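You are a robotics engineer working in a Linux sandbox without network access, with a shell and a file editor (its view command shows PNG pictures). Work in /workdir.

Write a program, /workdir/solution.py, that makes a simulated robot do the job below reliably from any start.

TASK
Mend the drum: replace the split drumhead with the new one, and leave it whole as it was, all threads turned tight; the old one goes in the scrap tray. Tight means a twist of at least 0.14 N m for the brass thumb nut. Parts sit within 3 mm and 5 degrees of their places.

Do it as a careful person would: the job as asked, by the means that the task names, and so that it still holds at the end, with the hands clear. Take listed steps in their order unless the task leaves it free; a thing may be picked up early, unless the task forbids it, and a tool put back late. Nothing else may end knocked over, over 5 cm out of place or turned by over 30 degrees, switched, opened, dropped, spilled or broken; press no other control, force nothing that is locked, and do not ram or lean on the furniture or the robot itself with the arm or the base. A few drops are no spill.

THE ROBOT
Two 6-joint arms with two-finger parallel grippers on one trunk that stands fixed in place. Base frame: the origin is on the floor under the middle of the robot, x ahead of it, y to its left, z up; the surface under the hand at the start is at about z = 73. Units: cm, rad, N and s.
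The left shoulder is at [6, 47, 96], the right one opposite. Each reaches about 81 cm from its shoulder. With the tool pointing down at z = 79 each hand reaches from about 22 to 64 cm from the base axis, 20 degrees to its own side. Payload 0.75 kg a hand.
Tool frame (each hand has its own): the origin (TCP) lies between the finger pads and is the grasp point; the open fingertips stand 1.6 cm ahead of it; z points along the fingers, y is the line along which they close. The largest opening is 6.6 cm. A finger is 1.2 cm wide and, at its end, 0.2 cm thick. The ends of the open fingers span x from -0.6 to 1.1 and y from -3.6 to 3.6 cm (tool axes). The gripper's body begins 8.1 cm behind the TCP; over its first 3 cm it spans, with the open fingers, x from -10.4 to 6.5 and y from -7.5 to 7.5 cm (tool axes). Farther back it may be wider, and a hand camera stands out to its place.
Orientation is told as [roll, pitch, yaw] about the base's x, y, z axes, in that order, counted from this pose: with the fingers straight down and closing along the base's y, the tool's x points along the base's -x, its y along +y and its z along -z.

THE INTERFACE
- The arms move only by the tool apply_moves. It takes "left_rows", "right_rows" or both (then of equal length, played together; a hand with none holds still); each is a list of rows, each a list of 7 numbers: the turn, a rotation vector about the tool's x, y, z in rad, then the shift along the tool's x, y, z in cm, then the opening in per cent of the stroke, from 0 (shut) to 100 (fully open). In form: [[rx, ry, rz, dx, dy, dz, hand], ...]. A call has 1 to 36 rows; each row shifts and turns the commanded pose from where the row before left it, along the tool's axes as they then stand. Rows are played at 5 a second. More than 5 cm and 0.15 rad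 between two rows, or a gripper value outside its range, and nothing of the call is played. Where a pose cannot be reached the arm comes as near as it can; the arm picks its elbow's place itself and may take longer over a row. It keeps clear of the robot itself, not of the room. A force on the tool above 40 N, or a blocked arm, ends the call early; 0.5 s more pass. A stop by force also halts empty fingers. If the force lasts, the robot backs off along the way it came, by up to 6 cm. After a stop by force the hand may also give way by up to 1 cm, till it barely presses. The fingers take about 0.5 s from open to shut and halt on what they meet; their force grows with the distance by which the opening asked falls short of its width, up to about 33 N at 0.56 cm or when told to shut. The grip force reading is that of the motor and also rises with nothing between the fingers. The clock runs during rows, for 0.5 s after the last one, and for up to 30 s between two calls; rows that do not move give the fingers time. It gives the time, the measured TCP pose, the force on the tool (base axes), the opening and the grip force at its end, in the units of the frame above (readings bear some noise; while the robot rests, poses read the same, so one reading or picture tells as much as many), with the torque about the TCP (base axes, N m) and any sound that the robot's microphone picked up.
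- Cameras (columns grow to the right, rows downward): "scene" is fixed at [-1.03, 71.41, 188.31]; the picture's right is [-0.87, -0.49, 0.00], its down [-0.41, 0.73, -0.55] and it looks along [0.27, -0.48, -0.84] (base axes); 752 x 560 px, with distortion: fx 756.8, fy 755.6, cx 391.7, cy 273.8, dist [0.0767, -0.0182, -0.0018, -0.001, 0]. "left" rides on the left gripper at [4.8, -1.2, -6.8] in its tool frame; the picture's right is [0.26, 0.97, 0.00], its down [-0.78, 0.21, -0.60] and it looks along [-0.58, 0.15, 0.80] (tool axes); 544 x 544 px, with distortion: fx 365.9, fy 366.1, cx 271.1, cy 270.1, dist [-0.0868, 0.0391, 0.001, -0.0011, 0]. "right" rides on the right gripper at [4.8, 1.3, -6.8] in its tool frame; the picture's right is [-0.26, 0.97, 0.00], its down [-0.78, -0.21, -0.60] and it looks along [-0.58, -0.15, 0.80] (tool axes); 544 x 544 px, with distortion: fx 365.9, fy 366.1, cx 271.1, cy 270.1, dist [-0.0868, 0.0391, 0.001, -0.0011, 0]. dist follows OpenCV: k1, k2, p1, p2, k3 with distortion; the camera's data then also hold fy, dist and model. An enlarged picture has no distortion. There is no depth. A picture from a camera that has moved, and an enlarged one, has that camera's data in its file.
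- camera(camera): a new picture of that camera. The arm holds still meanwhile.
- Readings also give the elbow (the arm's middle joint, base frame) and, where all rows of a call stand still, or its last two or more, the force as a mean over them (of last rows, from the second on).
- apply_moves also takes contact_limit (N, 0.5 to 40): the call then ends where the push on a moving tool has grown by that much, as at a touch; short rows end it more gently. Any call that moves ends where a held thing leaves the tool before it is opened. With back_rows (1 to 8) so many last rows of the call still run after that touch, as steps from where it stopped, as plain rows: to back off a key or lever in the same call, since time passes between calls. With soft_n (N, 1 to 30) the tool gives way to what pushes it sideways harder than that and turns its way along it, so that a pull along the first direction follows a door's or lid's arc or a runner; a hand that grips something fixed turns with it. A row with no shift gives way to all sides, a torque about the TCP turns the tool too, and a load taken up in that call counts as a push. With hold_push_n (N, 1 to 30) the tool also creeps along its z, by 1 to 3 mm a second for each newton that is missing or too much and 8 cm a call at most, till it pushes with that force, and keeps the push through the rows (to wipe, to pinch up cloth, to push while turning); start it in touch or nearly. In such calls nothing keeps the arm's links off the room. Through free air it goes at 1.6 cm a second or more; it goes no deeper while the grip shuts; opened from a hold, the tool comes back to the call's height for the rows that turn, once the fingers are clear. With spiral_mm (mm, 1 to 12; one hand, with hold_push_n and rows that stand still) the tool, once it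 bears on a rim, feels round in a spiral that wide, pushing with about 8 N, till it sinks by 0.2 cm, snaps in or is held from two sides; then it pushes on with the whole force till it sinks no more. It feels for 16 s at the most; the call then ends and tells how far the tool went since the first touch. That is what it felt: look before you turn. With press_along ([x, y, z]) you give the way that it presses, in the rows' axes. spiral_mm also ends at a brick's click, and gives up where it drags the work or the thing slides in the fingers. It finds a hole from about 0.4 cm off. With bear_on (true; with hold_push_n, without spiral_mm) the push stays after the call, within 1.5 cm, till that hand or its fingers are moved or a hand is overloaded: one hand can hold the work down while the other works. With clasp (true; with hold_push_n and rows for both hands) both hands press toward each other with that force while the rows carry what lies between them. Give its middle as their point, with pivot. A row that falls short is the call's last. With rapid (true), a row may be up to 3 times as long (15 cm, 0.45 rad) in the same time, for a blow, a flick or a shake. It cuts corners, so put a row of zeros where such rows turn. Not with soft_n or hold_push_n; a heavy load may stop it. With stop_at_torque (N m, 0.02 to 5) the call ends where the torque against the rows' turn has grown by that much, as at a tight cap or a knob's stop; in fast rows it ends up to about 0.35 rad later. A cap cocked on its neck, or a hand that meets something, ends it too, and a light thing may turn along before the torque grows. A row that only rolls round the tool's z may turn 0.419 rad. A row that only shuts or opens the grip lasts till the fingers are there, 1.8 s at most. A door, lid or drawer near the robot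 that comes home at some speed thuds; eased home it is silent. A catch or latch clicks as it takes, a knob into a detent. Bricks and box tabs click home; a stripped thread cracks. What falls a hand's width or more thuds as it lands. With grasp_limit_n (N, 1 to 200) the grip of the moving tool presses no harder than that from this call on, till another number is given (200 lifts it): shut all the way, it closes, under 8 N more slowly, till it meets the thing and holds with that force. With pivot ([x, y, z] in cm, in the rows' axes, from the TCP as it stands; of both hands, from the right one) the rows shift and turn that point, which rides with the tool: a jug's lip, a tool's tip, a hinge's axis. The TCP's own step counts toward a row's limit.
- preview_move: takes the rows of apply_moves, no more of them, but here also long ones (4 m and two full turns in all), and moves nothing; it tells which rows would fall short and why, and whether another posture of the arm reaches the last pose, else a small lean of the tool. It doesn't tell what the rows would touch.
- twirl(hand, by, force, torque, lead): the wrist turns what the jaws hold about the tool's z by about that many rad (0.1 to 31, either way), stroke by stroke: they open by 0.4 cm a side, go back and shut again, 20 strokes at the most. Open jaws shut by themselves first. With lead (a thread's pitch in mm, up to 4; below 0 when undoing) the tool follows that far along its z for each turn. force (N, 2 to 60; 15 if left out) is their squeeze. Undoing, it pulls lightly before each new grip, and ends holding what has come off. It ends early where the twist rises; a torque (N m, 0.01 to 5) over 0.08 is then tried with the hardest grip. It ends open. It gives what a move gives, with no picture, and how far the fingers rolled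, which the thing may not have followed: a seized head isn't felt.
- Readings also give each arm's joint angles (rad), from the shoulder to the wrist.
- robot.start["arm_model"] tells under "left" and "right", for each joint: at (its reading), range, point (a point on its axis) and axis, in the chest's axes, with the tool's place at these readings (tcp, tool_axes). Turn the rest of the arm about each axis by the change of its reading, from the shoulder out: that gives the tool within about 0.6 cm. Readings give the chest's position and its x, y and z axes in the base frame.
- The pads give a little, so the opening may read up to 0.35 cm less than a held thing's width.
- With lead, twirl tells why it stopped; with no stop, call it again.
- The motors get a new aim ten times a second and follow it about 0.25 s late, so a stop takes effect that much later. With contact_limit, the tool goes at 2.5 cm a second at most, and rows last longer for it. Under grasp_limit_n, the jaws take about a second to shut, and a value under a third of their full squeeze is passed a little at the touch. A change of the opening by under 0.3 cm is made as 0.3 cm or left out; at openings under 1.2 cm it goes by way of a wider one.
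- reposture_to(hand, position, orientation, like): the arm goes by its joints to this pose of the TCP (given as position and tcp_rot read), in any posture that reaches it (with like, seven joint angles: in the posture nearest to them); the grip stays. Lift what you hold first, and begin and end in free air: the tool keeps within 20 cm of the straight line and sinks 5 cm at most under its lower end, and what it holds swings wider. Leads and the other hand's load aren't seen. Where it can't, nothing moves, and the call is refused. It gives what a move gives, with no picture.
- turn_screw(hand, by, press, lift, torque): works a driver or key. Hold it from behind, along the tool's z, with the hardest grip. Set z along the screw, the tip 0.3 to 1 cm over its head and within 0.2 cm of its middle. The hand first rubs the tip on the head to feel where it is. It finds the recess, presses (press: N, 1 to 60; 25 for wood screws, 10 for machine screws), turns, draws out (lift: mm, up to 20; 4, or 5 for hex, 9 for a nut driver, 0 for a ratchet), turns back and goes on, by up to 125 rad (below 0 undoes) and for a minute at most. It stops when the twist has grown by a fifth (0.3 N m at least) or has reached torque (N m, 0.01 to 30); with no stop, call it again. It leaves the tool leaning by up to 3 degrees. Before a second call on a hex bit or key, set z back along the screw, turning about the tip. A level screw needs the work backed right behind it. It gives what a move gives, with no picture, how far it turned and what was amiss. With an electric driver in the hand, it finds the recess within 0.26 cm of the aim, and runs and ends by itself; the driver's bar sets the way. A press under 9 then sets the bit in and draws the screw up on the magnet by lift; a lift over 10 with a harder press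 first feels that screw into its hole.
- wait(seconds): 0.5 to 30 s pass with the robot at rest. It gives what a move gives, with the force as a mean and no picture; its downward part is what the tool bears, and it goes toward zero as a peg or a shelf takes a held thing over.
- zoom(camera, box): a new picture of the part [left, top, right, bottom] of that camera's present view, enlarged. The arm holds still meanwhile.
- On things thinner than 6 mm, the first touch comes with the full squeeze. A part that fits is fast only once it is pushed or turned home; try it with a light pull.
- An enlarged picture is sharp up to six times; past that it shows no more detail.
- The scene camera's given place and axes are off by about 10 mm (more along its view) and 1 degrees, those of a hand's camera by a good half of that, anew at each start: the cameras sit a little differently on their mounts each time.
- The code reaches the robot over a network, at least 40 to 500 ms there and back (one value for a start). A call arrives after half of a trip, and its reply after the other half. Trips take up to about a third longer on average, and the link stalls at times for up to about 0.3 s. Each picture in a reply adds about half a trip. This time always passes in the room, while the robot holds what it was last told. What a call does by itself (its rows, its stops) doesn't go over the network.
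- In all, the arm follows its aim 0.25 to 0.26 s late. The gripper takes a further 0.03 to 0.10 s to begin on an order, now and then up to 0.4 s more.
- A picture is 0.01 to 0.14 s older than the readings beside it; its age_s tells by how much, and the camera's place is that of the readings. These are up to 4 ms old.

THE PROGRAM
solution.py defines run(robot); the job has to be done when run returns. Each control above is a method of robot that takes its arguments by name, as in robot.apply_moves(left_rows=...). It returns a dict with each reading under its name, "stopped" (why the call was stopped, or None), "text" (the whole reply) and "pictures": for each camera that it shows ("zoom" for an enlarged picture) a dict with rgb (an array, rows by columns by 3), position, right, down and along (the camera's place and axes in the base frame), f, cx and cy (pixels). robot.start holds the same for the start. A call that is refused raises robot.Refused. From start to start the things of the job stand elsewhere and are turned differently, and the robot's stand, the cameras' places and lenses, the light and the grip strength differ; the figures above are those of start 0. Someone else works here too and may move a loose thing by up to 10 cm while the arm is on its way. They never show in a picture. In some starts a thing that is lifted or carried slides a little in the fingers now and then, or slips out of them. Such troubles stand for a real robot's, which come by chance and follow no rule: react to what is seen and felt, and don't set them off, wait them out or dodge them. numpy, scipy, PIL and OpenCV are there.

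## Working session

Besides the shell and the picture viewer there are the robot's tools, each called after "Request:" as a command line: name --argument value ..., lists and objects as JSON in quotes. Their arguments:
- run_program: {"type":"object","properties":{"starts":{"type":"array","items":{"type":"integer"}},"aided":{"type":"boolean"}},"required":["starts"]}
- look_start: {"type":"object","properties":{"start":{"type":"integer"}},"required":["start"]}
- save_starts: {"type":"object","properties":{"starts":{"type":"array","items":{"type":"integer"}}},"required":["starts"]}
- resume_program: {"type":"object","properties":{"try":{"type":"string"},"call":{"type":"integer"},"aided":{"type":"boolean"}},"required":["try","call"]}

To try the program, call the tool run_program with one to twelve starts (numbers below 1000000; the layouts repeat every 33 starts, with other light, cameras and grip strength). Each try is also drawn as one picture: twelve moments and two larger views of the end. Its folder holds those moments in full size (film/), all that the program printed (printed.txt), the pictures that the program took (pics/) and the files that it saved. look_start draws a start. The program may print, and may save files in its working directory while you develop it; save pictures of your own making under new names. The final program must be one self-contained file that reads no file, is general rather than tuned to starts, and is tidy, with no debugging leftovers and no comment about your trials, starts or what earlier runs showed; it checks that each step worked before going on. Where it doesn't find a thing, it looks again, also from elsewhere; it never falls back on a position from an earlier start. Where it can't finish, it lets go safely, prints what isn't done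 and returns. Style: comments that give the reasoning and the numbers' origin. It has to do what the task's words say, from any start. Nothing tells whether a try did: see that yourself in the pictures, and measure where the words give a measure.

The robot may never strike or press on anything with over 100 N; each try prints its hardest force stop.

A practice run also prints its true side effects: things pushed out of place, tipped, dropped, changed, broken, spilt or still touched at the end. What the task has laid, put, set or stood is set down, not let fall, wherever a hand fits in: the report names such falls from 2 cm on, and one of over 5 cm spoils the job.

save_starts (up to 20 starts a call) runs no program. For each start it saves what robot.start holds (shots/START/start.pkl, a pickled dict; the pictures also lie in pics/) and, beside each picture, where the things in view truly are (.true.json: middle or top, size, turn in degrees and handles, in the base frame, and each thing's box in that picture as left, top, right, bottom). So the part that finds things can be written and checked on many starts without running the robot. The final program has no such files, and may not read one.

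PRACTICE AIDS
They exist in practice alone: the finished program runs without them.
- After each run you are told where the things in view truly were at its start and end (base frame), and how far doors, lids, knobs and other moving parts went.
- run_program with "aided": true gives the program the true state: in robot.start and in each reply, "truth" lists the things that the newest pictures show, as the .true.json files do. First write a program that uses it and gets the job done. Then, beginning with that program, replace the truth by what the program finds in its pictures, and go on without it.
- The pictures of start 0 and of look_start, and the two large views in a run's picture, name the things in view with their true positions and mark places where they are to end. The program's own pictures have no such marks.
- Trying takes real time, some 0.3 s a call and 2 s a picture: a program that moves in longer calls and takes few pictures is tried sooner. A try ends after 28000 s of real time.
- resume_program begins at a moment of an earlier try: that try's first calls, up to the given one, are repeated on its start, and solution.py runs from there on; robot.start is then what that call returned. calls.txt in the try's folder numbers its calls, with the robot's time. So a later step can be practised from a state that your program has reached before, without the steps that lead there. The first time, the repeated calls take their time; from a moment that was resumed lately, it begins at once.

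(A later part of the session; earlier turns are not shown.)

Request:
run_program --starts '[1,2,3,4,5,6,7,8,9,10,12,13]' --aided true

```text
start 1: the program ran to its end; ended at 1331 s after 846 calls; force stops 0; side effects: none; picture: runs/056_start1/film.png
truly, at the start (base frame, cm): blue drum shell middle [41.1, -4.1, 76.2], turned -79.0 degrees; drum hoop middle [41.1, -4.1, 79.0], turned -79.0 degrees; new drumhead middle [49.4, -30.1, 77.5], turned -89.0 degrees; brass thumb nut middle [47.9, -11.9, 79.5], turned -79.0 degrees; brass thumb nut middle [51.3, -2.1, 79.5], turned -79.0 degrees; brass thumb nut middle [44.4, 5.8, 79.5], turned -79.0 degrees; brass thumb nut middle [34.2, 3.7, 79.5], turned -79.0 degrees; brass thumb nut middle [30.9, -6.1, 79.5], turned -79.0 degrees; brass thumb nut middle [37.7, -13.9, 79.5], turned -79.0 degrees; split drumhead middle [41.1, -4.1, 78.0], turned -79.0 degrees; drum scrap top [44.1, 23.1, 73.4], turned -81.0 degrees; scrap tray middle [44.1, 23.1, 74.4], turned -81.0 degrees
truly, at the end (base frame, cm): blue drum shell middle [41.9, -7.0, 76.2], turned -78.0 degrees; drum hoop middle [41.9, -7.0, 79.0], turned -78.0 degrees; new drumhead middle [49.4, -30.1, 77.5], turned -89.0 degrees; brass thumb nut middle [48.8, -14.7, 79.9], turned 134.0 degrees; brass thumb nut middle [52.1, -4.8, 79.5], turned -78.0 degrees; brass thumb nut middle [45.2, 2.9, 79.5], turned -78.0 degrees; brass thumb nut middle [35.0, 0.8, 79.5], turned -78.0 degrees; brass thumb nut middle [31.7, -9.1, 79.5], turned -78.0 degrees; brass thumb nut middle [38.7, -16.8, 80.0], turned -140.0 degrees; split drumhead middle [41.9, -7.0, 78.0], turned -78.0 degrees; drum scrap top [44.1, 23.1, 73.4], turned -81.0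 degrees; round wooden rest middle [49.4, -30.1, 75.5], turned -89.0 degrees; drum leaflet middle [76.9, 1.8, 86.3], turned -103.0 degrees; scrap tray middle [44.1, 23.1, 74.4], turned -81.0 degrees

start 2: the program crashed; ended at 942 s after 541 calls; force stops 0; side effects: drum nut is still touched; picture: runs/056_start2/film.png
truly, at the start (base frame, cm): blue drum shell middle [46.2, -15.1, 76.2], turned -116.0 degrees; drum hoop middle [46.2, -15.1, 79.0], turned -116.0 degrees; new drumhead middle [37.1, -44.5, 77.5], turned -104.0 degrees; brass thumb nut middle [47.0, -25.4, 79.5], turned -116.0 degrees; brass thumb nut middle [55.6, -19.6, 79.5], turned -116.0 degrees; brass thumb nut middle [54.8, -9.2, 79.5], turned -116.0 degrees; brass thumb nut middle [45.4, -4.7, 79.5], turned -116.0 degrees; brass thumb nut middle [36.8, -10.5, 79.5], turned -116.0 degrees; brass thumb nut middle [37.6, -20.9, 79.5], turned -116.0 degrees; split drumhead middle [46.2, -15.1, 78.0], turned -116.0 degrees; drum scrap top [41.3, 24.8, 73.4], turned -88.0 degrees; scrap tray middle [41.3, 24.8, 74.4], turned -88.0 degrees
truly, at the end (base frame, cm): blue drum shell middle [49.2, -14.2, 76.2], turned -100.0 degrees; drum hoop middle [49.2, -14.2, 79.0], turned -100.0 degrees; new drumhead middle [37.1, -44.5, 77.5], turned -104.0 degrees; brass thumb nut middle [52.8, -24.0, 79.5], turned -100.0 degrees; brass thumb nut middle [59.4, -16.0, 79.5], turned -100.0 degrees; brass thumb nut middle [55.8, -6.2, 79.5], turned -100.0 degrees; brass thumb nut middle [45.6, -4.5, 79.5], turned -100.0 degrees; brass thumb nut middle [38.9, -12.5, 80.1], turned 24.0 degrees; brass thumb nut middle [30.9, -16.7, 75.9], turned 77.0 degrees; split drumhead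 middle [49.2, -14.2, 78.0], turned -100.0 degrees; drum scrap top [41.3, 24.8, 73.4], turned -88.0 degrees; round wooden rest middle [37.1, -44.5, 75.5], turned -104.0 degrees; scrap tray middle [41.3, 24.8, 74.4], turned -88.0 degrees
Traceback (most recent call last):
  File "solution.py", line 2702, in run
    if not job.run_down(arm, k): job.give_up_on(arm, k)
                                 ~~~~~~~~~~~~~~^^^^^^^^
  File "solution.py", line 1811, in give_up_on
    self.retrieve(k, foot)
    ~~~~~~~~~~~~~^^^^^^^^^
  File "solution.py", line 1652, in retrieve
    near = self.right_nut(*rest)
  File "solution.py", line 1631, in right_nut
    if all(self.way_down(arm, T) is not None for T in [G] + later * (new_tilt > 0.25)):
                                                            ~~~~~~^~~~~~~~~~~~~~~~~~~
TypeError: can't multiply sequence by non-int of type 'numpy.bool'

start 3: the program crashed; ended at 696 s after 362 calls; force stops 0; side effects: none; picture: runs/056_start3/film.png
truly, at the start (base frame, cm): blue drum shell middle [44.1, -7.5, 76.2], turned -86.0 degrees; drum hoop middle [44.1, -7.5, 79.0], turned -86.0 degrees; new drumhead middle [37.9, -32.6, 77.5], turned -115.0 degrees; brass thumb nut middle [49.9, -16.1, 79.5], turned -86.0 degrees; brass thumb nut middle [54.4, -6.8, 79.5], turned -86.0 degrees; brass thumb nut middle [48.6, 1.8, 79.5], turned -86.0 degrees; brass thumb nut middle [38.2, 1.1, 79.5], turned -86.0 degrees; brass thumb nut middle [33.7, -8.2, 79.5], turned -86.0 degrees; brass thumb nut middle [39.5, -16.9, 79.5], turned -86.0 degrees; split drumhead middle [44.1, -7.5, 78.0], turned -86.0 degrees; drum scrap top [38.0, 30.3, 73.4], turned -92.0 degrees; scrap tray middle [38.0, 30.3, 74.4], turned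 -92.0 degrees
truly, at the end (base frame, cm): blue drum shell middle [58.4, -16.7, 76.2], turned 156.0 degrees; drum hoop middle [58.5, -16.7, 79.0], turned 156.0 degrees; new drumhead middle [45.3, -44.8, 77.5], turned -149.0 degrees; brass thumb nut middle [47.3, -17.1, 79.5], turned -165.0 degrees; brass thumb nut middle [54.2, -26.2, 79.5], turned 156.0 degrees; brass thumb nut middle [64.5, -25.1, 79.5], turned 156.0 degrees; brass thumb nut middle [68.8, -15.6, 79.5], turned 156.0 degrees; brass thumb nut middle [62.7, -7.2, 79.5], turned 156.0 degrees; brass thumb nut middle [52.3, -8.2, 79.5], turned 156.0 degrees; split drumhead middle [58.5, -16.7, 78.0], turned 156.0 degrees; drum scrap top [38.0, 30.3, 73.4], turned -92.0 degrees; drum leaflet middle [77.7, -9.1, 86.3], turned -78.0 degrees; round wooden rest middle [43.5, -42.6, 75.5], turned -141.0 degrees; scrap tray middle [38.0, 30.3, 74.4], turned -92.0 degrees
Traceback (most recent call last):
  File "solution.py", line 2702, in run
    if not job.run_down(arm, k): job.give_up_on(arm, k)
                                 ~~~~~~~~~~~~~~^^^^^^^^
  File "solution.py", line 1811, in give_up_on
    self.retrieve(k, foot)
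    ~~~~~~~~~~~~~^^^^^^^^^
  File "solution.py", line 1653, in retrieve
    raise Trouble("a stray nut could not be stood up")
<run_path>.Trouble: a stray nut could not be stood up

start 4: the program crashed; ended at 1185 s after 686 calls; force stops 0; side effects: drum nut on the floor; picture: runs/056_start4/film.png
truly, at the start (base frame, cm): blue drum shell middle [36.6, -9.4, 76.2], turned -71.0 degrees; drum hoop middle [36.6, -9.4, 79.0], turned -71.0 degrees; new drumhead middle [41.8, -38.7, 77.5], turned -112.0 degrees; brass thumb nut middle [44.4, -16.3, 79.5], turned -71.0 degrees; brass thumb nut middle [46.5, -6.1, 79.5], turned -71.0 degrees; brass thumb nut middle [38.7, 0.8, 79.5], turned -71.0 degrees; brass thumb nut middle [28.8, -2.6, 79.5], turned -71.0 degrees; brass thumb nut middle [26.8, -12.8, 79.5], turned -71.0 degrees; brass thumb nut middle [34.6, -19.6, 79.5], turned -71.0 degrees; split drumhead middle [36.6, -9.4, 78.0], turned -71.0 degrees; drum scrap top [54.8, 24.1, 73.4], turned -109.0 degrees; scrap tray middle [54.8, 24.1, 74.4], turned -109.0 degrees
truly, at the end (base frame, cm): blue drum shell middle [36.0, -9.5, 76.2], turned -73.0 degrees; drum hoop middle [36.0, -9.5, 79.0], turned -73.0 degrees; new drumhead middle [41.8, -38.7, 77.5], turned -112.0 degrees; brass thumb nut middle [43.6, -16.6, 79.5], turned -73.0 degrees; brass thumb nut middle [45.9, -6.4, 79.5], turned -73.0 degrees; brass thumb nut middle [38.3, 0.7, 79.5], turned -73.0 degrees; brass thumb nut middle [28.4, -2.4, 79.9], turned -157.0 degrees; brass thumb nut middle [26.1, -12.5, 79.5], turned -73.0 degrees; split drumhead middle [36.0, -9.5, 78.0], turned -73.0 degrees; drum scrap top [54.8, 24.1, 73.4], turned -109.0 degrees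; round wooden rest middle [41.8, -38.7, 75.5], turned -112.0 degrees
Traceback (most recent call last):
  File "solution.py", line 2702, in run
    if not job.run_down(arm, k): job.give_up_on(arm, k)
                                 ~~~~~~~~~~~~~~^^^^^^^^
  File "solution.py", line 1811, in give_up_on
    self.retrieve(k, foot)
    ~~~~~~~~~~~~~^^^^^^^^^
  File "solution.py", line 1643, in retrieve
    near = self.spot_nut(near)
  File "solution.py", line 1548, in spot_nut
    raise Trouble("a nut has got lost")
<run_path>.Trouble: a nut has got lost

start 5: the program ran to its end; ended at 1228 s after 795 calls; force stops 0; side effects: none; picture: runs/056_start5/film.png
truly, at the start (base frame, cm): blue drum shell middle [43.4, -0.6, 76.2], turned -70.0 degrees; drum hoop middle [43.4, -0.6, 79.0], turned -70.0 degrees; new drumhead middle [45.7, -33.0, 77.5], turned -79.0 degrees; brass thumb nut middle [51.4, -7.3, 79.5], turned -70.0 degrees; brass thumb nut middle [53.2, 3.0, 79.5], turned -70.0 degrees; brass thumb nut middle [45.3, 9.7, 79.5], turned -70.0 degrees; brass thumb nut middle [35.5, 6.1, 79.5], turned -70.0 degrees; brass thumb nut middle [33.7, -4.1, 79.5], turned -70.0 degrees; brass thumb nut middle [41.6, -10.8, 79.5], turned -70.0 degrees; split drumhead middle [43.4, -0.6, 78.0], turned -70.0 degrees; drum scrap top [42.7, 30.6, 73.4], turned -64.0 degrees; scrap tray middle [42.7, 30.6, 74.4], turned -64.0 degrees
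truly, at the end (base frame, cm): blue drum shell middle [42.2, 4.4, 76.2], turned -67.0 degrees; drum hoop middle [42.2, 4.4, 79.0], turned -67.0 degrees; new drumhead middle [45.7, -33.0, 77.5], turned -79.0 degrees; brass thumb nut middle [50.5, -1.9, 79.5], turned -67.0 degrees; brass thumb nut middle [51.8, 8.4, 79.5], turned -67.0 degrees; brass thumb nut middle [43.5, 14.7, 79.9], turned 101.0 degrees; brass thumb nut middle [33.9, 10.7, 79.9], turned -88.0 degrees; brass thumb nut middle [32.6, 0.4, 79.5], turned -67.0 degrees; brass thumb nut middle [40.9, -5.9, 79.5], turned -67.0 degrees; split drumhead middle [42.2, 4.4, 78.0], turned -67.0 degrees; drum scrap top [42.7, 30.6, 73.4], turned -64.0 degrees; scrap tray middle [42.7, 30.6, 74.4], turned -64.0 degrees; drum leaflet middle [71.3, 11.5, 86.3], turned -84.0 degrees

start 6: the program crashed; ended at 572 s after 308 calls; force stops 1, the hardest at 40 N; side effects: drum nut is still touched; picture: runs/056_start6/film.png
truly, at the start (base frame, cm): blue drum shell middle [39.8, -9.4, 76.2], turned -113.0 degrees; drum hoop middle [39.8, -9.4, 79.0], turned -113.0 degrees; new drumhead middle [45.0, -38.2, 77.5], turned -72.0 degrees; brass thumb nut middle [41.1, -19.8, 79.5], turned -113.0 degrees; brass thumb nut middle [49.4, -13.5, 79.5], turned -113.0 degrees; brass thumb nut middle [48.1, -3.2, 79.5], turned -113.0 degrees; brass thumb nut middle [38.5, 0.9, 79.5], turned -113.0 degrees; brass thumb nut middle [30.2, -5.4, 79.5], turned -113.0 degrees; brass thumb nut middle [31.5, -15.7, 79.5], turned -113.0 degrees; split drumhead middle [39.8, -9.4, 78.0], turned -113.0 degrees; drum scrap top [39.5, 26.1, 73.4], turned -81.0 degrees; scrap tray middle [39.5, 26.1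, 74.4], turned -81.0 degrees
truly, at the end (base frame, cm): blue drum shell middle [38.6, -11.9, 76.2], turned -107.0 degrees; drum hoop middle [38.5, -11.9, 78.9], turned -107.0 degrees; new drumhead middle [45.0, -38.2, 77.5], turned -72.0 degrees; brass thumb nut middle [40.9, -22.0, 79.5], turned -107.0 degrees; brass thumb nut middle [42.6, 46.5, 77.2], turned -1.0 degrees; brass thumb nut middle [46.1, -4.8, 79.5], turned -107.0 degrees; brass thumb nut middle [36.2, -1.8, 79.5], turned -107.0 degrees; brass thumb nut middle [28.6, -8.9, 79.5], turned -107.0 degrees; brass thumb nut middle [31.0, -19.0, 79.5], turned -107.0 degrees; split drumhead middle [38.5, -11.9, 78.0], turned -107.0 degrees; drum scrap top [39.5, 26.1, 73.4], turned -81.0 degrees; scrap tray middle [39.5, 26.1, 74.4], turned -81.0 degrees
Traceback (most recent call last):
  File "solution.py", line 2691, in run
    if not job.unscrew(arm, k): job.give_up_on(arm, k); continue
                                ~~~~~~~~~~~~~~^^^^^^^^
  File "solution.py", line 1811, in give_up_on
    self.retrieve(k, foot)
    ~~~~~~~~~~~~~^^^^^^^^^
  File "solution.py", line 1652, in retrieve
    near = self.right_nut(*rest)
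  File "solution.py", line 1631, in right_nut
    if all(self.way_down(arm, T) is not None for T in [G] + later * (new_tilt > 0.25)):
                                                            ~~~~~~^~~~~~~~~~~~~~~~~~~
TypeError: can't multiply sequence by non-int of type 'numpy.bool'

start 7: the program ran to its end; ended at 1491 s after 802 calls; force stops 0; side effects: none; picture: runs/056_start7/film.png
truly, at the start (base frame, cm): blue drum shell middle [41.8, -7.2, 76.2], turned -54.0 degrees; drum hoop middle [41.8, -7.2, 79.0], turned -54.0 degrees; new drumhead middle [44.8, -36.9, 77.5], turned -97.0 degrees; brass thumb nut middle [51.3, -11.4, 79.5], turned -54.0 degrees; brass thumb nut middle [50.2, -1.0, 79.5], turned -54.0 degrees; brass thumb nut middle [40.7, 3.2, 79.5], turned -54.0 degrees; brass thumb nut middle [32.3, -2.9, 79.5], turned -54.0 degrees; brass thumb nut middle [33.4, -13.3, 79.5], turned -54.0 degrees; brass thumb nut middle [42.9, -17.5, 79.5], turned -54.0 degrees; split drumhead middle [41.8, -7.2, 78.0], turned -54.0 degrees; drum scrap top [53.7, 26.8, 73.4], turned -105.0 degrees; scrap tray middle [53.7, 26.8, 74.4], turned -105.0 degrees; drum leaflet middle [75.6, -15.7, 86.3], turned -97.0 degrees
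truly, at the end (base frame, cm): blue drum shell middle [43.5, -2.4, 76.2], turned -23.0 degrees; drum hoop middle [43.5, -2.3, 79.0], turned -24.0 degrees; new drumhead middle [44.8, -36.9, 77.5], turned -97.0 degrees; brass thumb nut middle [53.9, -1.2, 79.5], turned -23.0 degrees; brass thumb nut middle [47.6, 7.2, 79.5], turned -23.0 degrees; brass thumb nut middle [37.3, 6.0, 80.1], turned 127.0 degrees; brass thumb nut middle [33.2, -3.6, 79.5], turned -23.0 degrees; brass thumb nut middle [39.4, -11.9, 80.1], turned -109.0 degrees; brass thumb nut middle [49.7, -10.7, 79.5], turned -23.0 degrees; split drumhead middle [43.5, -2.3, 78.0], turned -24.0 degrees; drum scrap top [53.7, 26.8, 73.4], turned -105.0 degrees; round wooden rest middle [44.8, -36.9, 75.5], turned -97.0 degrees; drum leaflet middle [75.6, -15.7, 86.3], turned -97.0 degrees

start 8: the program crashed; ended at 456 s after 243 calls; force stops 0; side effects: none; picture: runs/056_start8/film.png
truly, at the start (base frame, cm): blue drum shell middle [39.5, -15.7, 76.2], turned -63.0 degrees; drum hoop middle [39.5, -15.7, 79.0], turned -63.0 degrees; new drumhead middle [41.2, -45.0, 77.5], turned -115.0 degrees; brass thumb nut middle [48.2, -21.4, 79.5], turned -63.0 degrees; brass thumb nut middle [48.8, -11.1, 79.5], turned -63.0 degrees; brass thumb nut middle [40.1, -5.3, 79.5], turned -63.0 degrees; brass thumb nut middle [30.8, -10.0, 79.5], turned -63.0 degrees; brass thumb nut middle [30.2, -20.4, 79.5], turned -63.0 degrees; brass thumb nut middle [38.9, -26.1, 79.5], turned -63.0 degrees; split drumhead middle [39.5, -15.7, 78.0], turned -63.0 degrees; drum scrap top [34.9, 19.8, 73.4], turned -91.0 degrees; scrap tray middle [34.9, 19.8, 74.4], turned -91.0 degrees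; drum leaflet middle [70.5, -27.3, 86.3], turned -92.0 degrees
truly, at the end (base frame, cm): blue drum shell middle [31.6, -29.6, 76.2], turned -102.0 degrees; drum hoop middle [31.7, -29.6, 79.0], turned -102.0 degrees; new drumhead middle [41.3, -45.1, 77.9], turned -117.0 degrees; brass thumb nut middle [34.8, -39.5, 79.5], turned -102.0 degrees; brass thumb nut middle [41.8, -31.8, 79.5], turned -99.0 degrees; brass thumb nut middle [38.6, -21.9, 79.5], turned -102.0 degrees; brass thumb nut middle [28.4, -19.7, 79.5], turned -102.0 degrees; brass thumb nut middle [24.6, -37.3, 79.5], turned -102.0 degrees; split drumhead middle [31.7, -29.6, 78.0], turned -102.0 degrees; drum scrap top [34.9, 19.8, 73.4], turned -91.0 degrees; round wooden rest middle [41.2, -45.0, 75.5], turned -115.0 degrees; scrap tray middle [34.9, 19.8, 74.4], turned -91.0 degrees
Traceback (most recent call last):
  File "solution.py", line 2702, in run
    if not job.run_down(arm, k): job.give_up_on(arm, k)
                                 ~~~~~~~~~~~~~~^^^^^^^^
  File "solution.py", line 1811, in give_up_on
    self.retrieve(k, foot)
    ~~~~~~~~~~~~~^^^^^^^^^
  File "solution.py", line 1643, in retrieve
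    near = self.spot_nut(near)
  File "solution.py", line 1548, in spot_nut
    raise Trouble("a nut has got lost")
<run_path>.Trouble: a nut has got lost

start 9: the program crashed; ended at 354 s after 213 calls; force stops 0; side effects: none; picture: runs/056_start9/film.png
truly, at the start (base frame, cm): blue drum shell middle [40.2, -2.8, 76.2], turned -136.0 degrees; drum hoop middle [40.2, -2.8, 79.0], turned -136.0 degrees; new drumhead middle [39.4, -34.8, 77.5], turned -59.0 degrees; brass thumb nut middle [37.4, -12.8, 79.5], turned -136.0 degrees; brass thumb nut middle [47.4, -10.2, 79.5], turned -136.0 degrees; brass thumb nut middle [50.2, -0.2, 79.5], turned -136.0 degrees; brass thumb nut middle [43.0, 7.2, 79.5], turned -136.0 degrees; brass thumb nut middle [32.9, 4.6, 79.5], turned -136.0 degrees; brass thumb nut middle [30.1, -5.4, 79.5], turned -136.0 degrees; split drumhead middle [40.2, -2.8, 78.0], turned -136.0 degrees; drum scrap top [41.6, 31.0, 73.4], turned -120.0 degrees; scrap tray middle [41.6, 31.0, 74.4], turned -120.0 degrees; drum leaflet middle [72.1, 5.5, 86.3], turned -89.0 degrees
truly, at the end (base frame, cm): blue drum shell middle [39.4, -3.8, 76.2], turned -137.0 degrees; drum hoop middle [39.3, -3.8, 78.9], turned -137.0 degrees; new drumhead middle [39.4, -34.8, 77.5], turned -59.0 degrees; brass thumb nut middle [36.3, -13.8, 79.5], turned -137.0 degrees; brass thumb nut middle [46.4, -10.1, 79.5], turned -94.0 degrees; brass thumb nut middle [49.5, -1.5, 79.5], turned -137.0 degrees; brass thumb nut middle [42.4, 6.1, 79.5], turned -137.0 degrees; brass thumb nut middle [32.3, 3.8, 79.5], turned -137.0 degrees; brass thumb nut middle [29.2, -6.1, 79.5], turned -137.0 degrees; split drumhead middle [39.3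, -3.8, 78.0], turned -137.0 degrees; drum scrap top [41.6, 31.0, 73.4], turned -120.0 degrees; round wooden rest middle [39.4, -34.8, 75.5], turned -59.0 degrees; drum leaflet middle [72.1, 5.5, 86.3], turned -89.0 degrees; scrap tray middle [41.6, 31.0, 74.4], turned -120.0 degrees
Traceback (most recent call last):
  File "solution.py", line 2702, in run
    if not job.run_down(arm, k): job.give_up_on(arm, k)
                                 ~~~~~~~~~~~~~~^^^^^^^^
  File "solution.py", line 1811, in give_up_on
    self.retrieve(k, foot)
    ~~~~~~~~~~~~~^^^^^^^^^
  File "solution.py", line 1653, in retrieve
    raise Trouble("a stray nut could not be stood up")
<run_path>.Trouble: a stray nut could not be stood up

start 10: the program ran to its end; ended at 1246 s after 793 calls; force stops 0; side effects: none; picture: runs/056_start10/film.png
truly, at the start (base frame, cm): blue drum shell middle [43.9, -16.4, 76.2], turned -85.0 degrees; drum hoop middle [43.9, -16.4, 79.0], turned -85.0 degrees; new drumhead middle [40.2, -39.5, 77.5], turned -81.0 degrees; brass thumb nut middle [49.9, -24.9, 79.5], turned -85.0 degrees; brass thumb nut middle [54.3, -15.5, 79.5], turned -85.0 degrees; brass thumb nut middle [48.3, -7.0, 79.5], turned -85.0 degrees; brass thumb nut middle [37.9, -7.9, 79.5], turned -85.0 degrees; brass thumb nut middle [33.6, -17.4, 79.5], turned -85.0 degrees; brass thumb nut middle [39.6, -25.9, 79.5], turned -85.0 degrees; split drumhead middle [43.9, -16.4, 78.0], turned -85.0 degrees; drum scrap top [40.1, 11.5, 73.4], turned -66.0 degrees; scrap tray middle [40.1, 11.5, 74.4], turned -66.0 degrees
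truly, at the end (base frame, cm): blue drum shell middle [41.6, -16.5, 76.2], turned -102.0 degrees; drum hoop middle [41.7, -16.5, 79.0], turned -102.0 degrees; new drumhead middle [40.2, -39.5, 77.5], turned -81.0 degrees; brass thumb nut middle [44.9, -26.4, 79.5], turned -102.0 degrees; brass thumb nut middle [51.8, -18.6, 79.5], turned -102.0 degrees; brass thumb nut middle [48.6, -8.8, 79.5], turned -102.0 degrees; brass thumb nut middle [38.4, -6.7, 79.9], turned 69.0 degrees; brass thumb nut middle [31.5, -14.4, 79.5], turned -102.0 degrees; brass thumb nut middle [34.7, -24.3, 79.9], turned 43.0 degrees; split drumhead middle [41.7, -16.5, 78.0], turned -102.0 degrees; drum scrap top [40.1, 11.5, 73.4], turned -66.0 degrees; round wooden rest middle [40.2, -39.5, 75.5], turned -81.0 degrees; scrap tray middle [40.1, 11.5, 74.4], turned -66.0 degrees; drum leaflet middle [77.6, -12.5, 86.3], turned -84.0 degrees

start 12: the program ran to its end; ended at 1855 s after 881 calls; force stops 0; side effects: none; picture: runs/056_start12/film.png
truly, at the start (base frame, cm): blue drum shell middle [42.6, -2.3, 76.2], turned -99.0 degrees; drum hoop middle [42.6, -2.3, 79.0], turned -99.0 degrees; new drumhead middle [40.1, -32.0, 77.5], turned -53.0 degrees; brass thumb nut middle [46.3, -12.0, 79.5], turned -99.0 degrees; brass thumb nut middle [52.8, -4.0, 79.5], turned -99.0 degrees; brass thumb nut middle [49.1, 5.7, 79.5], turned -99.0 degrees; brass thumb nut middle [38.9, 7.4, 79.5], turned -99.0 degrees; brass thumb nut middle [32.3, -0.7, 79.5], turned -99.0 degrees; brass thumb nut middle [36.0, -10.4, 79.5], turned -99.0 degrees; split drumhead middle [42.6, -2.3, 78.0], turned -99.0 degrees; scrap tray middle [46.7, 29.1, 74.4], turned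 -109.0 degrees
truly, at the end (base frame, cm): blue drum shell middle [39.7, -0.9, 76.2], turned -100.0 degrees; drum hoop middle [39.7, -0.9, 79.0], turned -100.0 degrees; new drumhead middle [40.1, -32.0, 77.5], turned -53.0 degrees; brass thumb nut middle [43.2, -10.7, 79.5], turned -100.0 degrees; brass thumb nut middle [50.0, -2.8, 79.5], turned -100.0 degrees; brass thumb nut middle [46.5, 7.0, 79.5], turned -100.0 degrees; brass thumb nut middle [36.2, 8.8, 79.5], turned -100.0 degrees; brass thumb nut middle [29.5, 0.9, 80.0], turned -119.0 degrees; brass thumb nut middle [33.0, -8.9, 79.9], turned 144.0 degrees; split drumhead middle [39.7, -0.9, 78.0], turned -100.0 degrees; drum scrap top [46.7, 29.1, 73.4], turned -109.0 degrees; drum leaflet middle [75.6, -11.1, 86.3], turned -89.0 degrees; scrap tray middle [46.7, 29.1, 74.4], turned -109.0 degrees

start 13: the program crashed; ended at 1331 s after 739 calls; force stops 0; side effects: drum nut is still touched; picture: runs/056_start13/film.png
truly, at the start (base frame, cm): blue drum shell middle [46.5, -12.4, 76.2], turned -87.0 degrees; drum hoop middle [46.5, -12.4, 79.0], turned -87.0 degrees; new drumhead middle [36.4, -37.1, 77.5], turned -117.0 degrees; brass thumb nut middle [52.2, -21.1, 79.5], turned -87.0 degrees; brass thumb nut middle [56.9, -11.8, 79.5], turned -87.0 degrees; brass thumb nut middle [51.2, -3.1, 79.5], turned -87.0 degrees; brass thumb nut middle [40.8, -3.7, 79.5], turned -87.0 degrees; brass thumb nut middle [36.1, -13.0, 79.5], turned -87.0 degrees; brass thumb nut middle [41.8, -21.7, 79.5], turned -87.0 degrees; split drumhead middle [46.5, -12.4, 78.0], turned -87.0 degrees; drum scrap top [47.2, 28.1, 73.4], turned -87.0 degrees; scrap tray middle [47.2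, 28.1, 74.4], turned -87.0 degrees
truly, at the end (base frame, cm): blue drum shell middle [51.6, -10.1, 76.2], turned -93.0 degrees; drum hoop middle [51.6, -10.2, 79.0], turned -93.0 degrees; new drumhead middle [36.4, -37.1, 77.5], turned -117.0 degrees; brass thumb nut middle [56.3, -19.4, 79.9], turned 178.0 degrees; brass thumb nut middle [62.0, -10.7, 79.5], turned -93.0 degrees; brass thumb nut middle [57.3, -1.4, 79.5], turned -93.0 degrees; brass thumb nut middle [46.9, -0.9, 79.5], turned -93.0 degrees; brass thumb nut middle [41.2, -9.6, 79.5], turned -93.0 degrees; brass thumb nut middle [42.9, -50.7, 76.9], turned -7.0 degrees; split drumhead middle [51.6, -10.2, 78.0], turned -93.0 degrees; drum scrap top [47.2, 28.1, 73.4], turned -87.0 degrees; round wooden rest middle [36.4, -37.1, 75.5], turned -117.0 degrees; chalk carton middle [83.5, -61.0, 74.2], turned -87.0 degrees; scrap tray middle [47.2, 28.1, 74.4], turned -87.0 degrees
Traceback (most recent call last):
  File "solution.py", line 2702, in run
    if not job.run_down(arm, k): job.give_up_on(arm, k)
                                 ~~~~~~~~~~~~~~^^^^^^^^
  File "solution.py", line 1811, in give_up_on
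    self.retrieve(k, foot)
    ~~~~~~~~~~~~~^^^^^^^^^
  File "solution.py", line 1652, in retrieve
    near = self.right_nut(*rest)
  File "solution.py", line 1631, in right_nut
    if all(self.way_down(arm, T) is not None for T in [G] + later * (new_tilt > 0.25)):
                                                            ~~~~~~^~~~~~~~~~~~~~~~~~~
TypeError: can't multiply sequence by non-int of type 'numpy.bool'
```

```bash
cd /workdir && python3 - <<'E'
import re,glob,collections
st=collections.defaultdict(list)
for f in sorted(glob.glob('runs/056_start*/printed.txt')):
    m=None
    for l in open(f):
        if 'METHOD' in l: m=int(l.split()[-1])
        if 'on stud' in l:
            h=re.search(r"h \[([^\]]*)\]",l).group(1).split()
            h=[float(x.strip(',')) for x in h]
            st[m].append(h); m=None
for m,v in st.items():
    print(m,len(v),'on',sum(h[2]<0.8 for h in v))
    print('  ',[tuple(round(x,2) for x in h[1:]) for h in v])
E
for s in 2 3 8 9; do echo == $s; tail -n 22 runs/056_start$s/printed.txt | cut -c1-230; done
```

```text
== 2
Traceback (most recent call last):
  File "solution.py", line 2702, in run
    if not job.run_down(arm, k): job.give_up_on(arm, k)
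                                 ~~~~~~~~~~~~~~^^^^^^^^
  File "solution.py", line 1811, in give_up_on
    self.retrieve(k, foot)
    ~~~~~~~~~~~~~^^^^^^^^^
  File "solution.py", line 1652, in retrieve
    near = self.right_nut(*rest)
  File "solution.py", line 1631, in right_nut
    if all(self.way_down(arm, T) is not None for T in [G] + later * (new_tilt > 0.25)):
                                                            ~~~~~~^~~~~~~~~~~~~~~~~~~
TypeError: can't multiply sequence by non-int of type 'numpy.bool'
== 3
Traceback (most recent call last):
  File "solution.py", line 2702, in run
    if not job.run_down(arm, k): job.give_up_on(arm, k)
                                 ~~~~~~~~~~~~~~^^^^^^^^
  File "solution.py", line 1811, in give_up_on
    self.retrieve(k, foot)
    ~~~~~~~~~~~~~^^^^^^^^^
  File "solution.py", line 1653, in retrieve
    raise Trouble("a stray nut could not be stood up")
<run_path>.Trouble: a stray nut could not be stood up
== 8
Traceback (most recent call last):
  File "solution.py", line 2702, in run
    if not job.run_down(arm, k): job.give_up_on(arm, k)
                                 ~~~~~~~~~~~~~~^^^^^^^^
  File "solution.py", line 1811, in give_up_on
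    self.retrieve(k, foot)
    ~~~~~~~~~~~~~^^^^^^^^^
  File "solution.py", line 1643, in retrieve
    near = self.spot_nut(near)
  File "solution.py", line 1548, in spot_nut
    raise Trouble("a nut has got lost")
<run_path>.Trouble: a nut has got lost
== 9
Traceback (most recent call last):
  File "solution.py", line 2702, in run
    if not job.run_down(arm, k): job.give_up_on(arm, k)
                                 ~~~~~~~~~~~~~~^^^^^^^^
  File "solution.py", line 1811, in give_up_on
    self.retrieve(k, foot)
    ~~~~~~~~~~~~~^^^^^^^^^
  File "solution.py", line 1653, in retrieve
    raise Trouble("a stray nut could not be stood up")
<run_path>.Trouble: a stray nut could not be stood up
```

```bash
cd /workdir && cat parts/60_nuts.py parts/20_arm.py
```

```text
# ---------------------------------------------------------------- taking the nuts off

PITCH = 0.1      # cm a turn, measured
THREAD = 0.6     # a nut is free once it has risen about this far
OVER_EAR = 1.45  # fingertips over the ear while they turn a nut: about level with the hoop's rim


class Nuts(LooseNuts):

    def see_ear(self, k, shot, step=0.1, swing=0.17):
        """The pose of the ear's top at stud k as this hand's camera tells it, or None."""
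        T = self.close_look(shot, self.drum, self.drum_shape, stud(k), swing, step)
        return None if T is None else T @ pose(stud(k) + UP * EAR_TOP)

    def over_stud(self, arm, k, rolled):
        """Take the hand over stud k, check the drum with the camera facing it, and roll the wrist.
        Returns the ear's pose, or None where the stud is out of reach."""
        for _ in range(3):
            p = apply(self.drum.T, stud(k) + UP * (EAR_TOP + 5 + TIP))
            if arm.distance(p) > REACH + 1:
                return None
            facing = np.clip(wrap(arm.toward(p) - bearing(self.drum.at - p)), -ROLL, ROLL)
            self.go(arm, arm.posture(arm.upright(p, facing)), NUT_OPEN)
            ear = self.see_ear(k, arm.look())
            if ear is not None:
                arm.roll(rolled - arm.rolled)
                return ear
            self.locate(self.drum, self.drum_shape, "drum", arm)
        raise Trouble("a stud is not to be seen from close by")

    def turning_pose(self, arm, k, ear):
        """The pads taper, and at their tips they reach only 1 mm to the far side of the roll axis.
        So the lower the nut, the more it is taken toward the pads' middle; the drum then just
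        rides along in a small circle."""
        aside = max(0.0, 0.22 - 0.36 * self.nuts[k])
        return arm.plumb(ear[:3, 3] + UP * (OVER_EAR + TIP)) @ pose([-aside, 0, 0])

    def straddle(self, arm, k, rolled):
        """Bring the open fingers down about the nut on stud k; False where it is out of reach."""
        ear = self.over_stud(arm, k, rolled)
        if ear is None:
            return False
        G = self.turning_pose(arm, k, ear)
        arm.move(shifted(G, UP * 1.8), step=1.5)
        arm.settle(shifted(G, UP * 1.8), (0.25, 0.25, 0.5), tries=3)
        arm.move(G, step=0.6)
        return True

    def gauge_nut(self, arm, k):
        """From beside the nut, measure how high it stands on its stud. Returns the ear's pose, or
        None where the drum or the nut is not as expected."""
        shot = arm.look()
        ear = self.see_ear(k, shot, 0.06, 0.33)
        if ear is None:
            return None
        nut = search_edges([shot], NUT, ear @ pose(UP * self.nuts[k]), lattice(None, None, (0.5, 0.02)))
        fit = fit_edges([shot], NUT, nut, [0.01, 0.01, 0.3, 0.002, 0.002, 1e-4], (6, 4))
        LOG('   nut', k, round(fit.share, 2), fit.count, 'lift', round((inv(ear) @ fit.T)[2, 3], 3), 'in tool', (inv(arm.T) @ fit.T)[:3, 3], near_truth(arm.robot, 'nut', fit.T), brief(arm.robot, 'shell')[9:])  #dbg
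        if fit.share < 0.55:
            return None
        self.nuts[k] = (inv(ear) @ fit.T)[2, 3]
        return ear

    def pinch_nut(self, arm, k, ear, force):
        """With the open fingers about the nut: centre them on it and shut them."""
        arm.settle(self.turning_pose(arm, k, ear), (0.12, 0.25, 0.17))
        return self.close_on_nut(arm, ear[:3, 3] + UP * self.nuts[k], force)

    @staticmethod
    def wind_back(arm, rolled):
        arm.hand(NUT_OPEN)
        arm.roll(rolled - arm.rolled)

    def nut_is_fast(self, arm, k):
        """A light pull on the gripped nut: while its thread holds, the ear comes along, and the hand
        goes down again. A free nut stays lifted. None where the ear is not to be seen."""
        ear, low = self.see_ear(k, arm.look(), 0.06), arm.T
        if ear is None:
            return None
        ear = ear @ flat(0, 0, 0, k * math.pi / 3)
        for lift in (1.2, 2.0):  # the joints' friction may swallow 0.8 of it
            arm.move(shifted(low, UP * lift), step=0.25)
            shot = arm.look()
            shot.hide(nut_corners(arm.T @ pose(arm.nut, TOOL_DOWN)))
            step = (arm.T[:3, 3] - low[:3, 3]) @ ear[:3, :3]
            options = np.outer(np.arange(-0.3, 1.31, 0.04), np.r_[step, 0, 0, 0])
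            gap = step[2] + ear[2, 3] - search_edges([shot], EAR, ear, options)[2, 3]
            keep(shot, 'pull', (EAR, shifted(ear, UP * (step[2] - gap)))); LOG('pull', step, 'gap', round(gap, 2), arm.width, near_truth(arm.robot, 'nut', arm.T), brief(arm.robot, 'shell'))  #dbg
            if gap > 0.45 and holds_nut(arm):
                return False
            if step[2] > 0.7 and gap < 0.15:
                break
        arm.move(low, step=0.25)
        if arm.T[2, 3] > low[2, 3] + 0.15:
            arm.sink(arm.T[2, 3] - low[2, 3] + 0.2)
        LOG('back down', arm.T[2, 3] - low[2, 3])  #dbg
        return bool(arm.T[2, 3] < low[2, 3] + 0.3) if holds_nut(arm) else None

    def loosen(self, arm, k):
        """Break the gripped nut loose. Its twist is about what the drum's friction on the table
        holds, so the turn is a jerk, which adds the drum's inertia."""
        for _ in range(3):
            before = self.drum.T
            arm.roll(-0.4)
            if self.see_ear(k, arm.look(), swing=0.49) is None:
                return False
            LOG('   break', round(bearing((inv(before) @ self.drum.T)[:3, 0]), 3), brief(arm.robot, 'shell'))  #dbg
            if bearing((inv(before) @ self.drum.T)[:3, 0]) < 0.15:
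                return holds_nut(arm)
        return False

    def unscrew(self, arm, k):
        """With the open fingers about the nut: turn it off its stud and lift it."""
        for _ in range(12):
            ear = self.gauge_nut(arm, k)
            tight = self.nuts[k] < PITCH / 2
            if ear is None or not self.pinch_nut(arm, k, ear, HARD if tight else RUN_FORCE):
                return False
            if tight and not self.loosen(arm, k):
                return False
            if arm.roll(-ROLL - arm.rolled) or not holds_nut(arm):
                return False
            self.nuts[k] += PITCH * ROLL / math.pi
            if self.nuts[k] > THREAD + PITCH / 2:
                fast = self.nut_is_fast(arm, k)
                if fast is None:
                    return False
                if not fast:
                    del self.nuts[k]
                    arm.rise(2, 0.5)
                    self.held_nut(arm, arm.picture())
                    return True
            self.wind_back(arm, ROLL)
        return False

    def leave_stud(self, arm, k):
        """Let go at stud k and look at the drum. It may have turned about that stud by more than
        its own symmetry tells; returns by how much."""
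        self.let_go(arm, NUT_OPEN)
        before = self.drum.T
        self.locate(self.drum, self.drum_shape, "drum")
        if norm(self.drum.at - before[:3, 3]) > 3:
            self.drum.T = min((self.drum.T @ flat(0, 0, 0, j * math.pi / 3) for j in range(6)),
                              key=lambda T: norm(apply(T, stud(k)) - apply(before, stud(k))))
        return bearing((inv(before) @ self.drum.T)[:3, 0])

    def give_up_on(self, arm, k):
        """After a failure at stud k: let go, and see whether its nut is still on it."""
        LOG('!! give up', k, arm.width)  #dbg
        self.leave_stud(arm, k)
        foot = apply(self.drum.T, stud(k) + UP * (EAR_TOP + self.nuts[k]))
        shot = self.view(arm, foot + UP * KNURL, 22) or self.view(self.other(arm), foot, 36)
        head = shot.covered(foot + NUT_PARTS[1])
        if not any((patch & head).sum() > 0.4 * head.sum() for patch in brass_patches(shot)):
            del self.nuts[k]
            self.retrieve(k, foot)

    def take_nuts_off(self):
        for _ in range(20):
            hands = {k: self.arms for k in self.nuts}
            if not self.in_reach(hands):
                self.bring_in_reach(hands)
                continue
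            k, arm = self.in_reach(hands)[0]
            LOG('#### nut', k, arm.side, arm.robot.t)  #dbg
            if not self.straddle(arm, k, ROLL):
                continue
            if not self.unscrew(arm, k):
                self.give_up_on(arm, k)
            elif holds_nut(arm):
                self.park_nut(arm, k)
            else:
                self.retrieve(k, arm.T[:3, 3])
            checkpoint(self, f'nut {k} off')  #dbg
            if not self.nuts:
                return
        raise Trouble("a nut does not come off")


# ---------------------------------------------------------------- the arms

class Trouble(Exception):
    """A step that did not work and could not be put right."""


class Arm:
    """One arm, moved in true coordinates.

    Friction gives each joint a dead band: it moves only once its command leads it by BAND, and
    gravity shifts that band by SAG. Every move therefore adds the lead that its direction needs,
    and `lead` remembers where the command was left. Both tables come from stepping the joints.
    """

    BAND = np.array([0.0015, 0.012, 0.007, 0.003, 0.0035, 0.0025])
    SAG = np.array([0.0, 0.014, -0.007, 0.0, 0.006, 0.0])
    SLIP = np.array([0.0012, 0.002, 0.002, 0.003, 0.003, 0.004])  # least step a joint makes
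    ELBOW_LEAST = 0.5                                             # the arm is straight at 0.2

    def __init__(self, robot, side, start):
        self.robot, self.side = robot, side
        self.sign = 1 if side == "left" else -1
        self.chain = Chain(start["arm_model"][side], np.array(start["chest position"]))
        self.offset, self.lead, self.opening = np.zeros(6), np.zeros(6), 100.0
        self.load = NOTHING  # points of what the hand holds (tool frame)
        self.nut = ORIGIN    # the foot of the nut that it last closed on (tool frame)
        self.read(start)
        self.stated_mount = inv(self.chain.forward(self.q)[0]) @ Shot(start["pictures"][side]).T
        self.mount = self.stated_mount

    def read(self, reply):
        key = self.side + "_"
        turn = Rotation.from_euler("xyz", reply[key + "tcp_rot"]).as_matrix()
        self.q = np.array(reply[key + "joint angles"])[Chain.JOINTS]
        self.refine(pose(reply[key + "position"], turn @ TOOL_DOWN))
        self.width, self.force = reply[key + "width"], np.array(reply[key + "force"])
        self.reply = reply

    def refine(self, stated):
        """The stated pose is told more finely than the joint angles, so take them from it."""
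        q = self.chain.inverse(stated, self.q)
        if q is not None and np.abs(q - self.q).max() < 0.1:
            self.q = q

    @property
    def T(self):
        return self.chain.forward(self.q + self.offset)[0]

    def call(self, control, **arguments):
        self.read(getattr(self.robot, control)(**arguments))
        if self.reply["stopped"]:
            self.lead = self.SAG.copy()  # a stop sets the command to where the arm is
        return self.reply

    def drifted(self, before, joints=slice(6)):
        """Resting joints creep or get pushed, while their command stays."""
        most = np.maximum(self.BAND, np.abs(self.lead))
        self.lead[joints] = np.clip(self.lead + before - self.q, -most, most)[joints]

    def picture(self):
        shot, before = Shot(self.robot.camera(camera=self.side)["pictures"][self.side]), self.q
        self.refine(shot.T @ inv(self.stated_mount))
        self.drifted(before)
        shot.q, shot.T = self.q, self.T @ self.mount
        return shot

    def look(self):
        return self.masked(self.picture())

    def masked(self, shot):
        """The shot with the fingers and what they hold marked as covering the view."""
        for hull in (*finger_hulls(self.width), self.load):
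            shot.hide(apply(self.T, hull))
        return shot

    def solve(self, T, q=None):
        """Joint readings for the true pose T, or None where that is too near a limit."""
        q = self.chain.inverse(T, (self.q if q is None else q) + self.offset)
        if q is None:
            return None
        q = q - self.offset
        low, high = self.chain.limits.T
        usable = (q > low + 0.05).all() and (q < high - 0.05).all()
        return q if usable and q[2] > self.ELBOW_LEAST and q[4] > 0.15 else None

    def posture(self, T):
        """Joint readings for T with the elbow up and the wrist bent down or aside, or None."""
        toward = self.toward(T[:3, 3] - 20 * T[:3, 2]) * self.chain.axes[0, 2]  # the wrist is 20 cm back
        for forearm in (0.0, 1.3, -1.3):
            for roll in (0.0, 2.0, -2.0):
                q = self.solve(T, np.array([toward, 0.4, 1.4, forearm, 1.3, roll]))
                if q is not None and abs(q[3]) < 2.0:
                    return q
        return None

    def through(self, poses):
        """The posture for the first of the poses from which the others follow in turn, or None."""
        first = q = self.posture(poses[0])
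        for T in poses[1:]:
            before, q = q, None if q is None else self.solve(T, q)
            if q is None or np.abs(q - before).max() > 1.0:
                return None
        return first

    def line(self, poses, step, turn):
        """Joint way points for straight lines through the poses, or None."""
        way, q, A = [], self.q, self.T
        for B in poses:
            x = untwist(inv(A) @ B)
            n = int(max(norm(x[:3]) / step, norm(x[3:]) / turn)) + 1
            for i in range(1, n + 1):
                q = self.solve(blend(A, B, i / n), q)
                if q is None:
                    return None
                way.append(q)
            A = B
        return way

    def rows(self, way):
        """Rows that take the joints through the way points; also the lead they end with."""
        lead, last, rows = np.clip(self.lead, -self.BAND, self.BAND), self.q.copy(), []
        A = self.chain.forward(self.q + self.lead - self.SAG)[0]
        for q in way:
            moving = np.abs(q - last) > self.SLIP / 2
            lead[moving] = (np.sign(q - last) * self.BAND)[moving]
            last[moving] = q[moving]
            B = self.chain.forward(q + lead - self.SAG)[0]
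            x = untwist(inv(A) @ B)
            n = int(max(norm(x[:3]) / 4.9, norm(x[3:]) / 0.148)) + 1  # a row's limits
            for i in range(n):
                y = untwist(inv(blend(A, B, i / n)) @ blend(A, B, (i + 1) / n))
                rows.append([*map(float, y[3:]), *map(float, y[:3]), self.opening])
            A = B
        return rows, lead

    def follow(self, way, touching=False, **options):
        """Play the way points; returns why that was stopped, or None. Where they end in a touch,
        what the joints fall short by is further lead."""
        rows, self.lead = self.rows(way)
        for i in range(0, len(rows), 36):
            reply = self.call("apply_moves", **{self.side + "_rows": rows[i:i + 36]}, **options)
            if reply["stopped"]:
                return reply["stopped"]
        if touching:
            self.lead += way[-1] - self.q
        return None

    def move(self, *poses, step=3.5, turn=0.12, width=None, **options):
        """Go in straight lines through the poses, `step` cm a row (five rows a second)."""
        way = self.line(poses, step, turn)
        if way is None:
            raise Trouble(f"the {self.side} hand cannot reach {poses[-1][:3, 3].round(1)}")
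        if width is not None:
            self.opening = 100 * width / STROKE
        return self.follow(way, **options)

    def rise(self, by, step=1.0):
        """Go straight up, or up and toward the shoulder where that is out of reach."""
        inward = -heading(self.toward(self.T[:3, 3]))
        goals = [shifted(self.T, by * (UP + slope * inward)) for slope in (0, 0.3, 0.6, 1.0)]
        return self.move(next((T for T in goals if self.solve(T) is not None), goals[0]), step=step)

    def swing(self, *stops, width=None, pace=1.0):
        """Go through these joint readings in straight lines of the joints."""
        way = []
        for a, b in zip((self.q,) + stops, stops):
            travel = norm(self.chain.forward(b)[0][:3, 3] - self.chain.forward(a)[0][:3, 3])
            n = int(max(travel / 3.5, np.abs(b - a).max() / 0.12) / pace) + 1
            way += [a + (b - a) * i / n for i in range(1, n + 1)]
        if width is not None:
            self.opening = 100 * width / STROKE
        return self.follow(way)

    def settle(self, T, within=(0.1, 0.1, 0.15), angle=0.02, tries=6, point=ORIGIN, onward=None):
        """Trim until `point` (tool frame) is where T puts it, within so much along each of the
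        tool's axes, or along `onward` instead of z. Joints move in small jumps, so each trim moves
        only those joints whose jump helps more than its scatter harms."""
        axes = T[:3, :3] if onward is None else np.c_[T[:3, :2], onward]
        weight = np.kron(np.eye(2), np.linalg.inv(axes)) / np.r_[within, angle, angle, 2 * angle][:, None]
        for attempt in range(tries + 1):
            now, J = self.chain.forward(self.q + self.offset)
            e = weight @ np.r_[apply(T, point) - apply(now, point), rotvec(T[:3, :3] @ now[:3, :3].T)]
            if np.abs(e).max() < 1 or attempt == tries:
                LOG('   settled', attempt, e)  #dbg
                return np.abs(e).max() < 1
            J[:3] += np.cross(J[3:].T, now[:3, :3] @ point).T
            J = weight @ J
            options = []
            for bits in range(1, 64):
                used = np.array([bits >> i & 1 for i in range(6)], bool)
                d = np.zeros(6)
                d[used] = np.linalg.lstsq(J[:, used], e, rcond=None)[0]
                d = np.sign(d) * np.maximum(np.abs(d), self.SLIP)
                scatter = J * self.SLIP * np.where(d * self.lead < 0, 1.0, 0.5)
                options.append((norm(J @ d - e) ** 2 + (scatter[:, used] ** 2).sum(), bits, d))
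            q0, l0 = self.q, self.lead  #dbg
            self.follow([self.q + min(options)[2]])
            TRIM(self.side, l0, min(options)[2], self.q - q0)  #dbg

    def sinking(self, point):
        """How the joints and `point` (tool frame) move per cm that the shoulder alone lowers it."""
        T, J = self.chain.forward(self.q + self.offset)
        v = J[:3, 1] + np.cross(J[3:, 1], T[:3, :3] @ point)
        return np.eye(6)[1] / -v[2], v / -v[2]

    def sink(self, by, step=0.15):
        """Go down with the shoulder alone: where several joints start together, each breaks loose
        at its own moment and the tool strays by millimetres."""
        d, n = self.sinking(ORIGIN)[0] * by, math.ceil(abs(by) / step)
        return self.follow([self.q + d * (i + 1) / n for i in range(n)], touching=by > 0)

    def stir(self, angle, radius, rounds):
        """Roll the wrist by that angle while waist and wrist alone lead the tool round a widening
        spiral and back to its middle. Shoulder and elbow rest, so their push stays as it is."""
        level = np.linalg.inv(self.chain.forward(self.q + self.offset)[1][:2, [0, 4]])
        way = []
        for t in np.linspace(0, 1, 36)[1:]:
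            waist, wrist = level @ heading(2 * math.pi * rounds * t)[:2] * radius * min(t / 0.85, (1 - t) / 0.15)
            way.append(self.q + [waist, 0, 0, 0, wrist, -self.sign * angle * t])
        before = self.q
        self.follow(way)
        self.drifted(before, slice(1, 3))

    def wrist(self, rows, **options):
        """Play rows that leave the arm's other joints alone; if those get pushed, their lead changes."""
        before = self.q
        stopped = self.call("apply_moves", **{self.side + "_rows": rows}, **options)["stopped"]
        if not stopped:
            self.drifted(before, slice(5))
        return stopped

    def hand(self, width, force=None):
        self.opening = 100 * width / STROKE
        self.wrist([[0.0] * 6 + [self.opening]], **({} if force is None else {"grasp_limit_n": force}))
        return self.width

    def roll(self, angle, pace=0.41, **options):
        """Turn the wrist alone, `pace` rad a row; returns why that was stopped, or None."""
        n = max(math.ceil(abs(angle) / pace), 1)
        return self.wrist([[0.0, 0.0, float(angle) / n, 0.0, 0.0, 0.0, self.opening]] * n, **options)

    @property
    def rolled(self):
        """The wrist's turn from its middle, counted about the tool's z."""
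        return -self.sign * self.q[5]

    def upright(self, p, rolled):
        """The pose with the fingers straight down at p and the wrist rolled about that far."""
        return downward(p, self.toward(p) - rolled + self.sign * self.offset[5])

    def plumb(self, p):
        """The pose with the fingers straight down at p, turned as they are now."""
        return downward(p, bearing(-self.T[:3, 0]))

    def viewing(self, target, distance, lean, yaw=0.0, roll=0.0):
        """The tool pose that shows the target between the open fingertips."""
        R = rot(UP * self.toward(target)) @ rot([0, -lean, 0]) @ rot(UP * yaw) @ rot([roll, 0, 0]) @ TOOL_DOWN
        eye = self.mount[:3, 3]
        return pose(target - R @ (eye + distance * unit(np.array([0.5, 0, TIP]) - eye)), R)

    def toward(self, p):
        return bearing(p[:2] - self.chain.shoulder[:2])

    def distance(self, P):
        return np.linalg.norm(P[..., :2] - self.chain.shoulder[:2], axis=-1)
```

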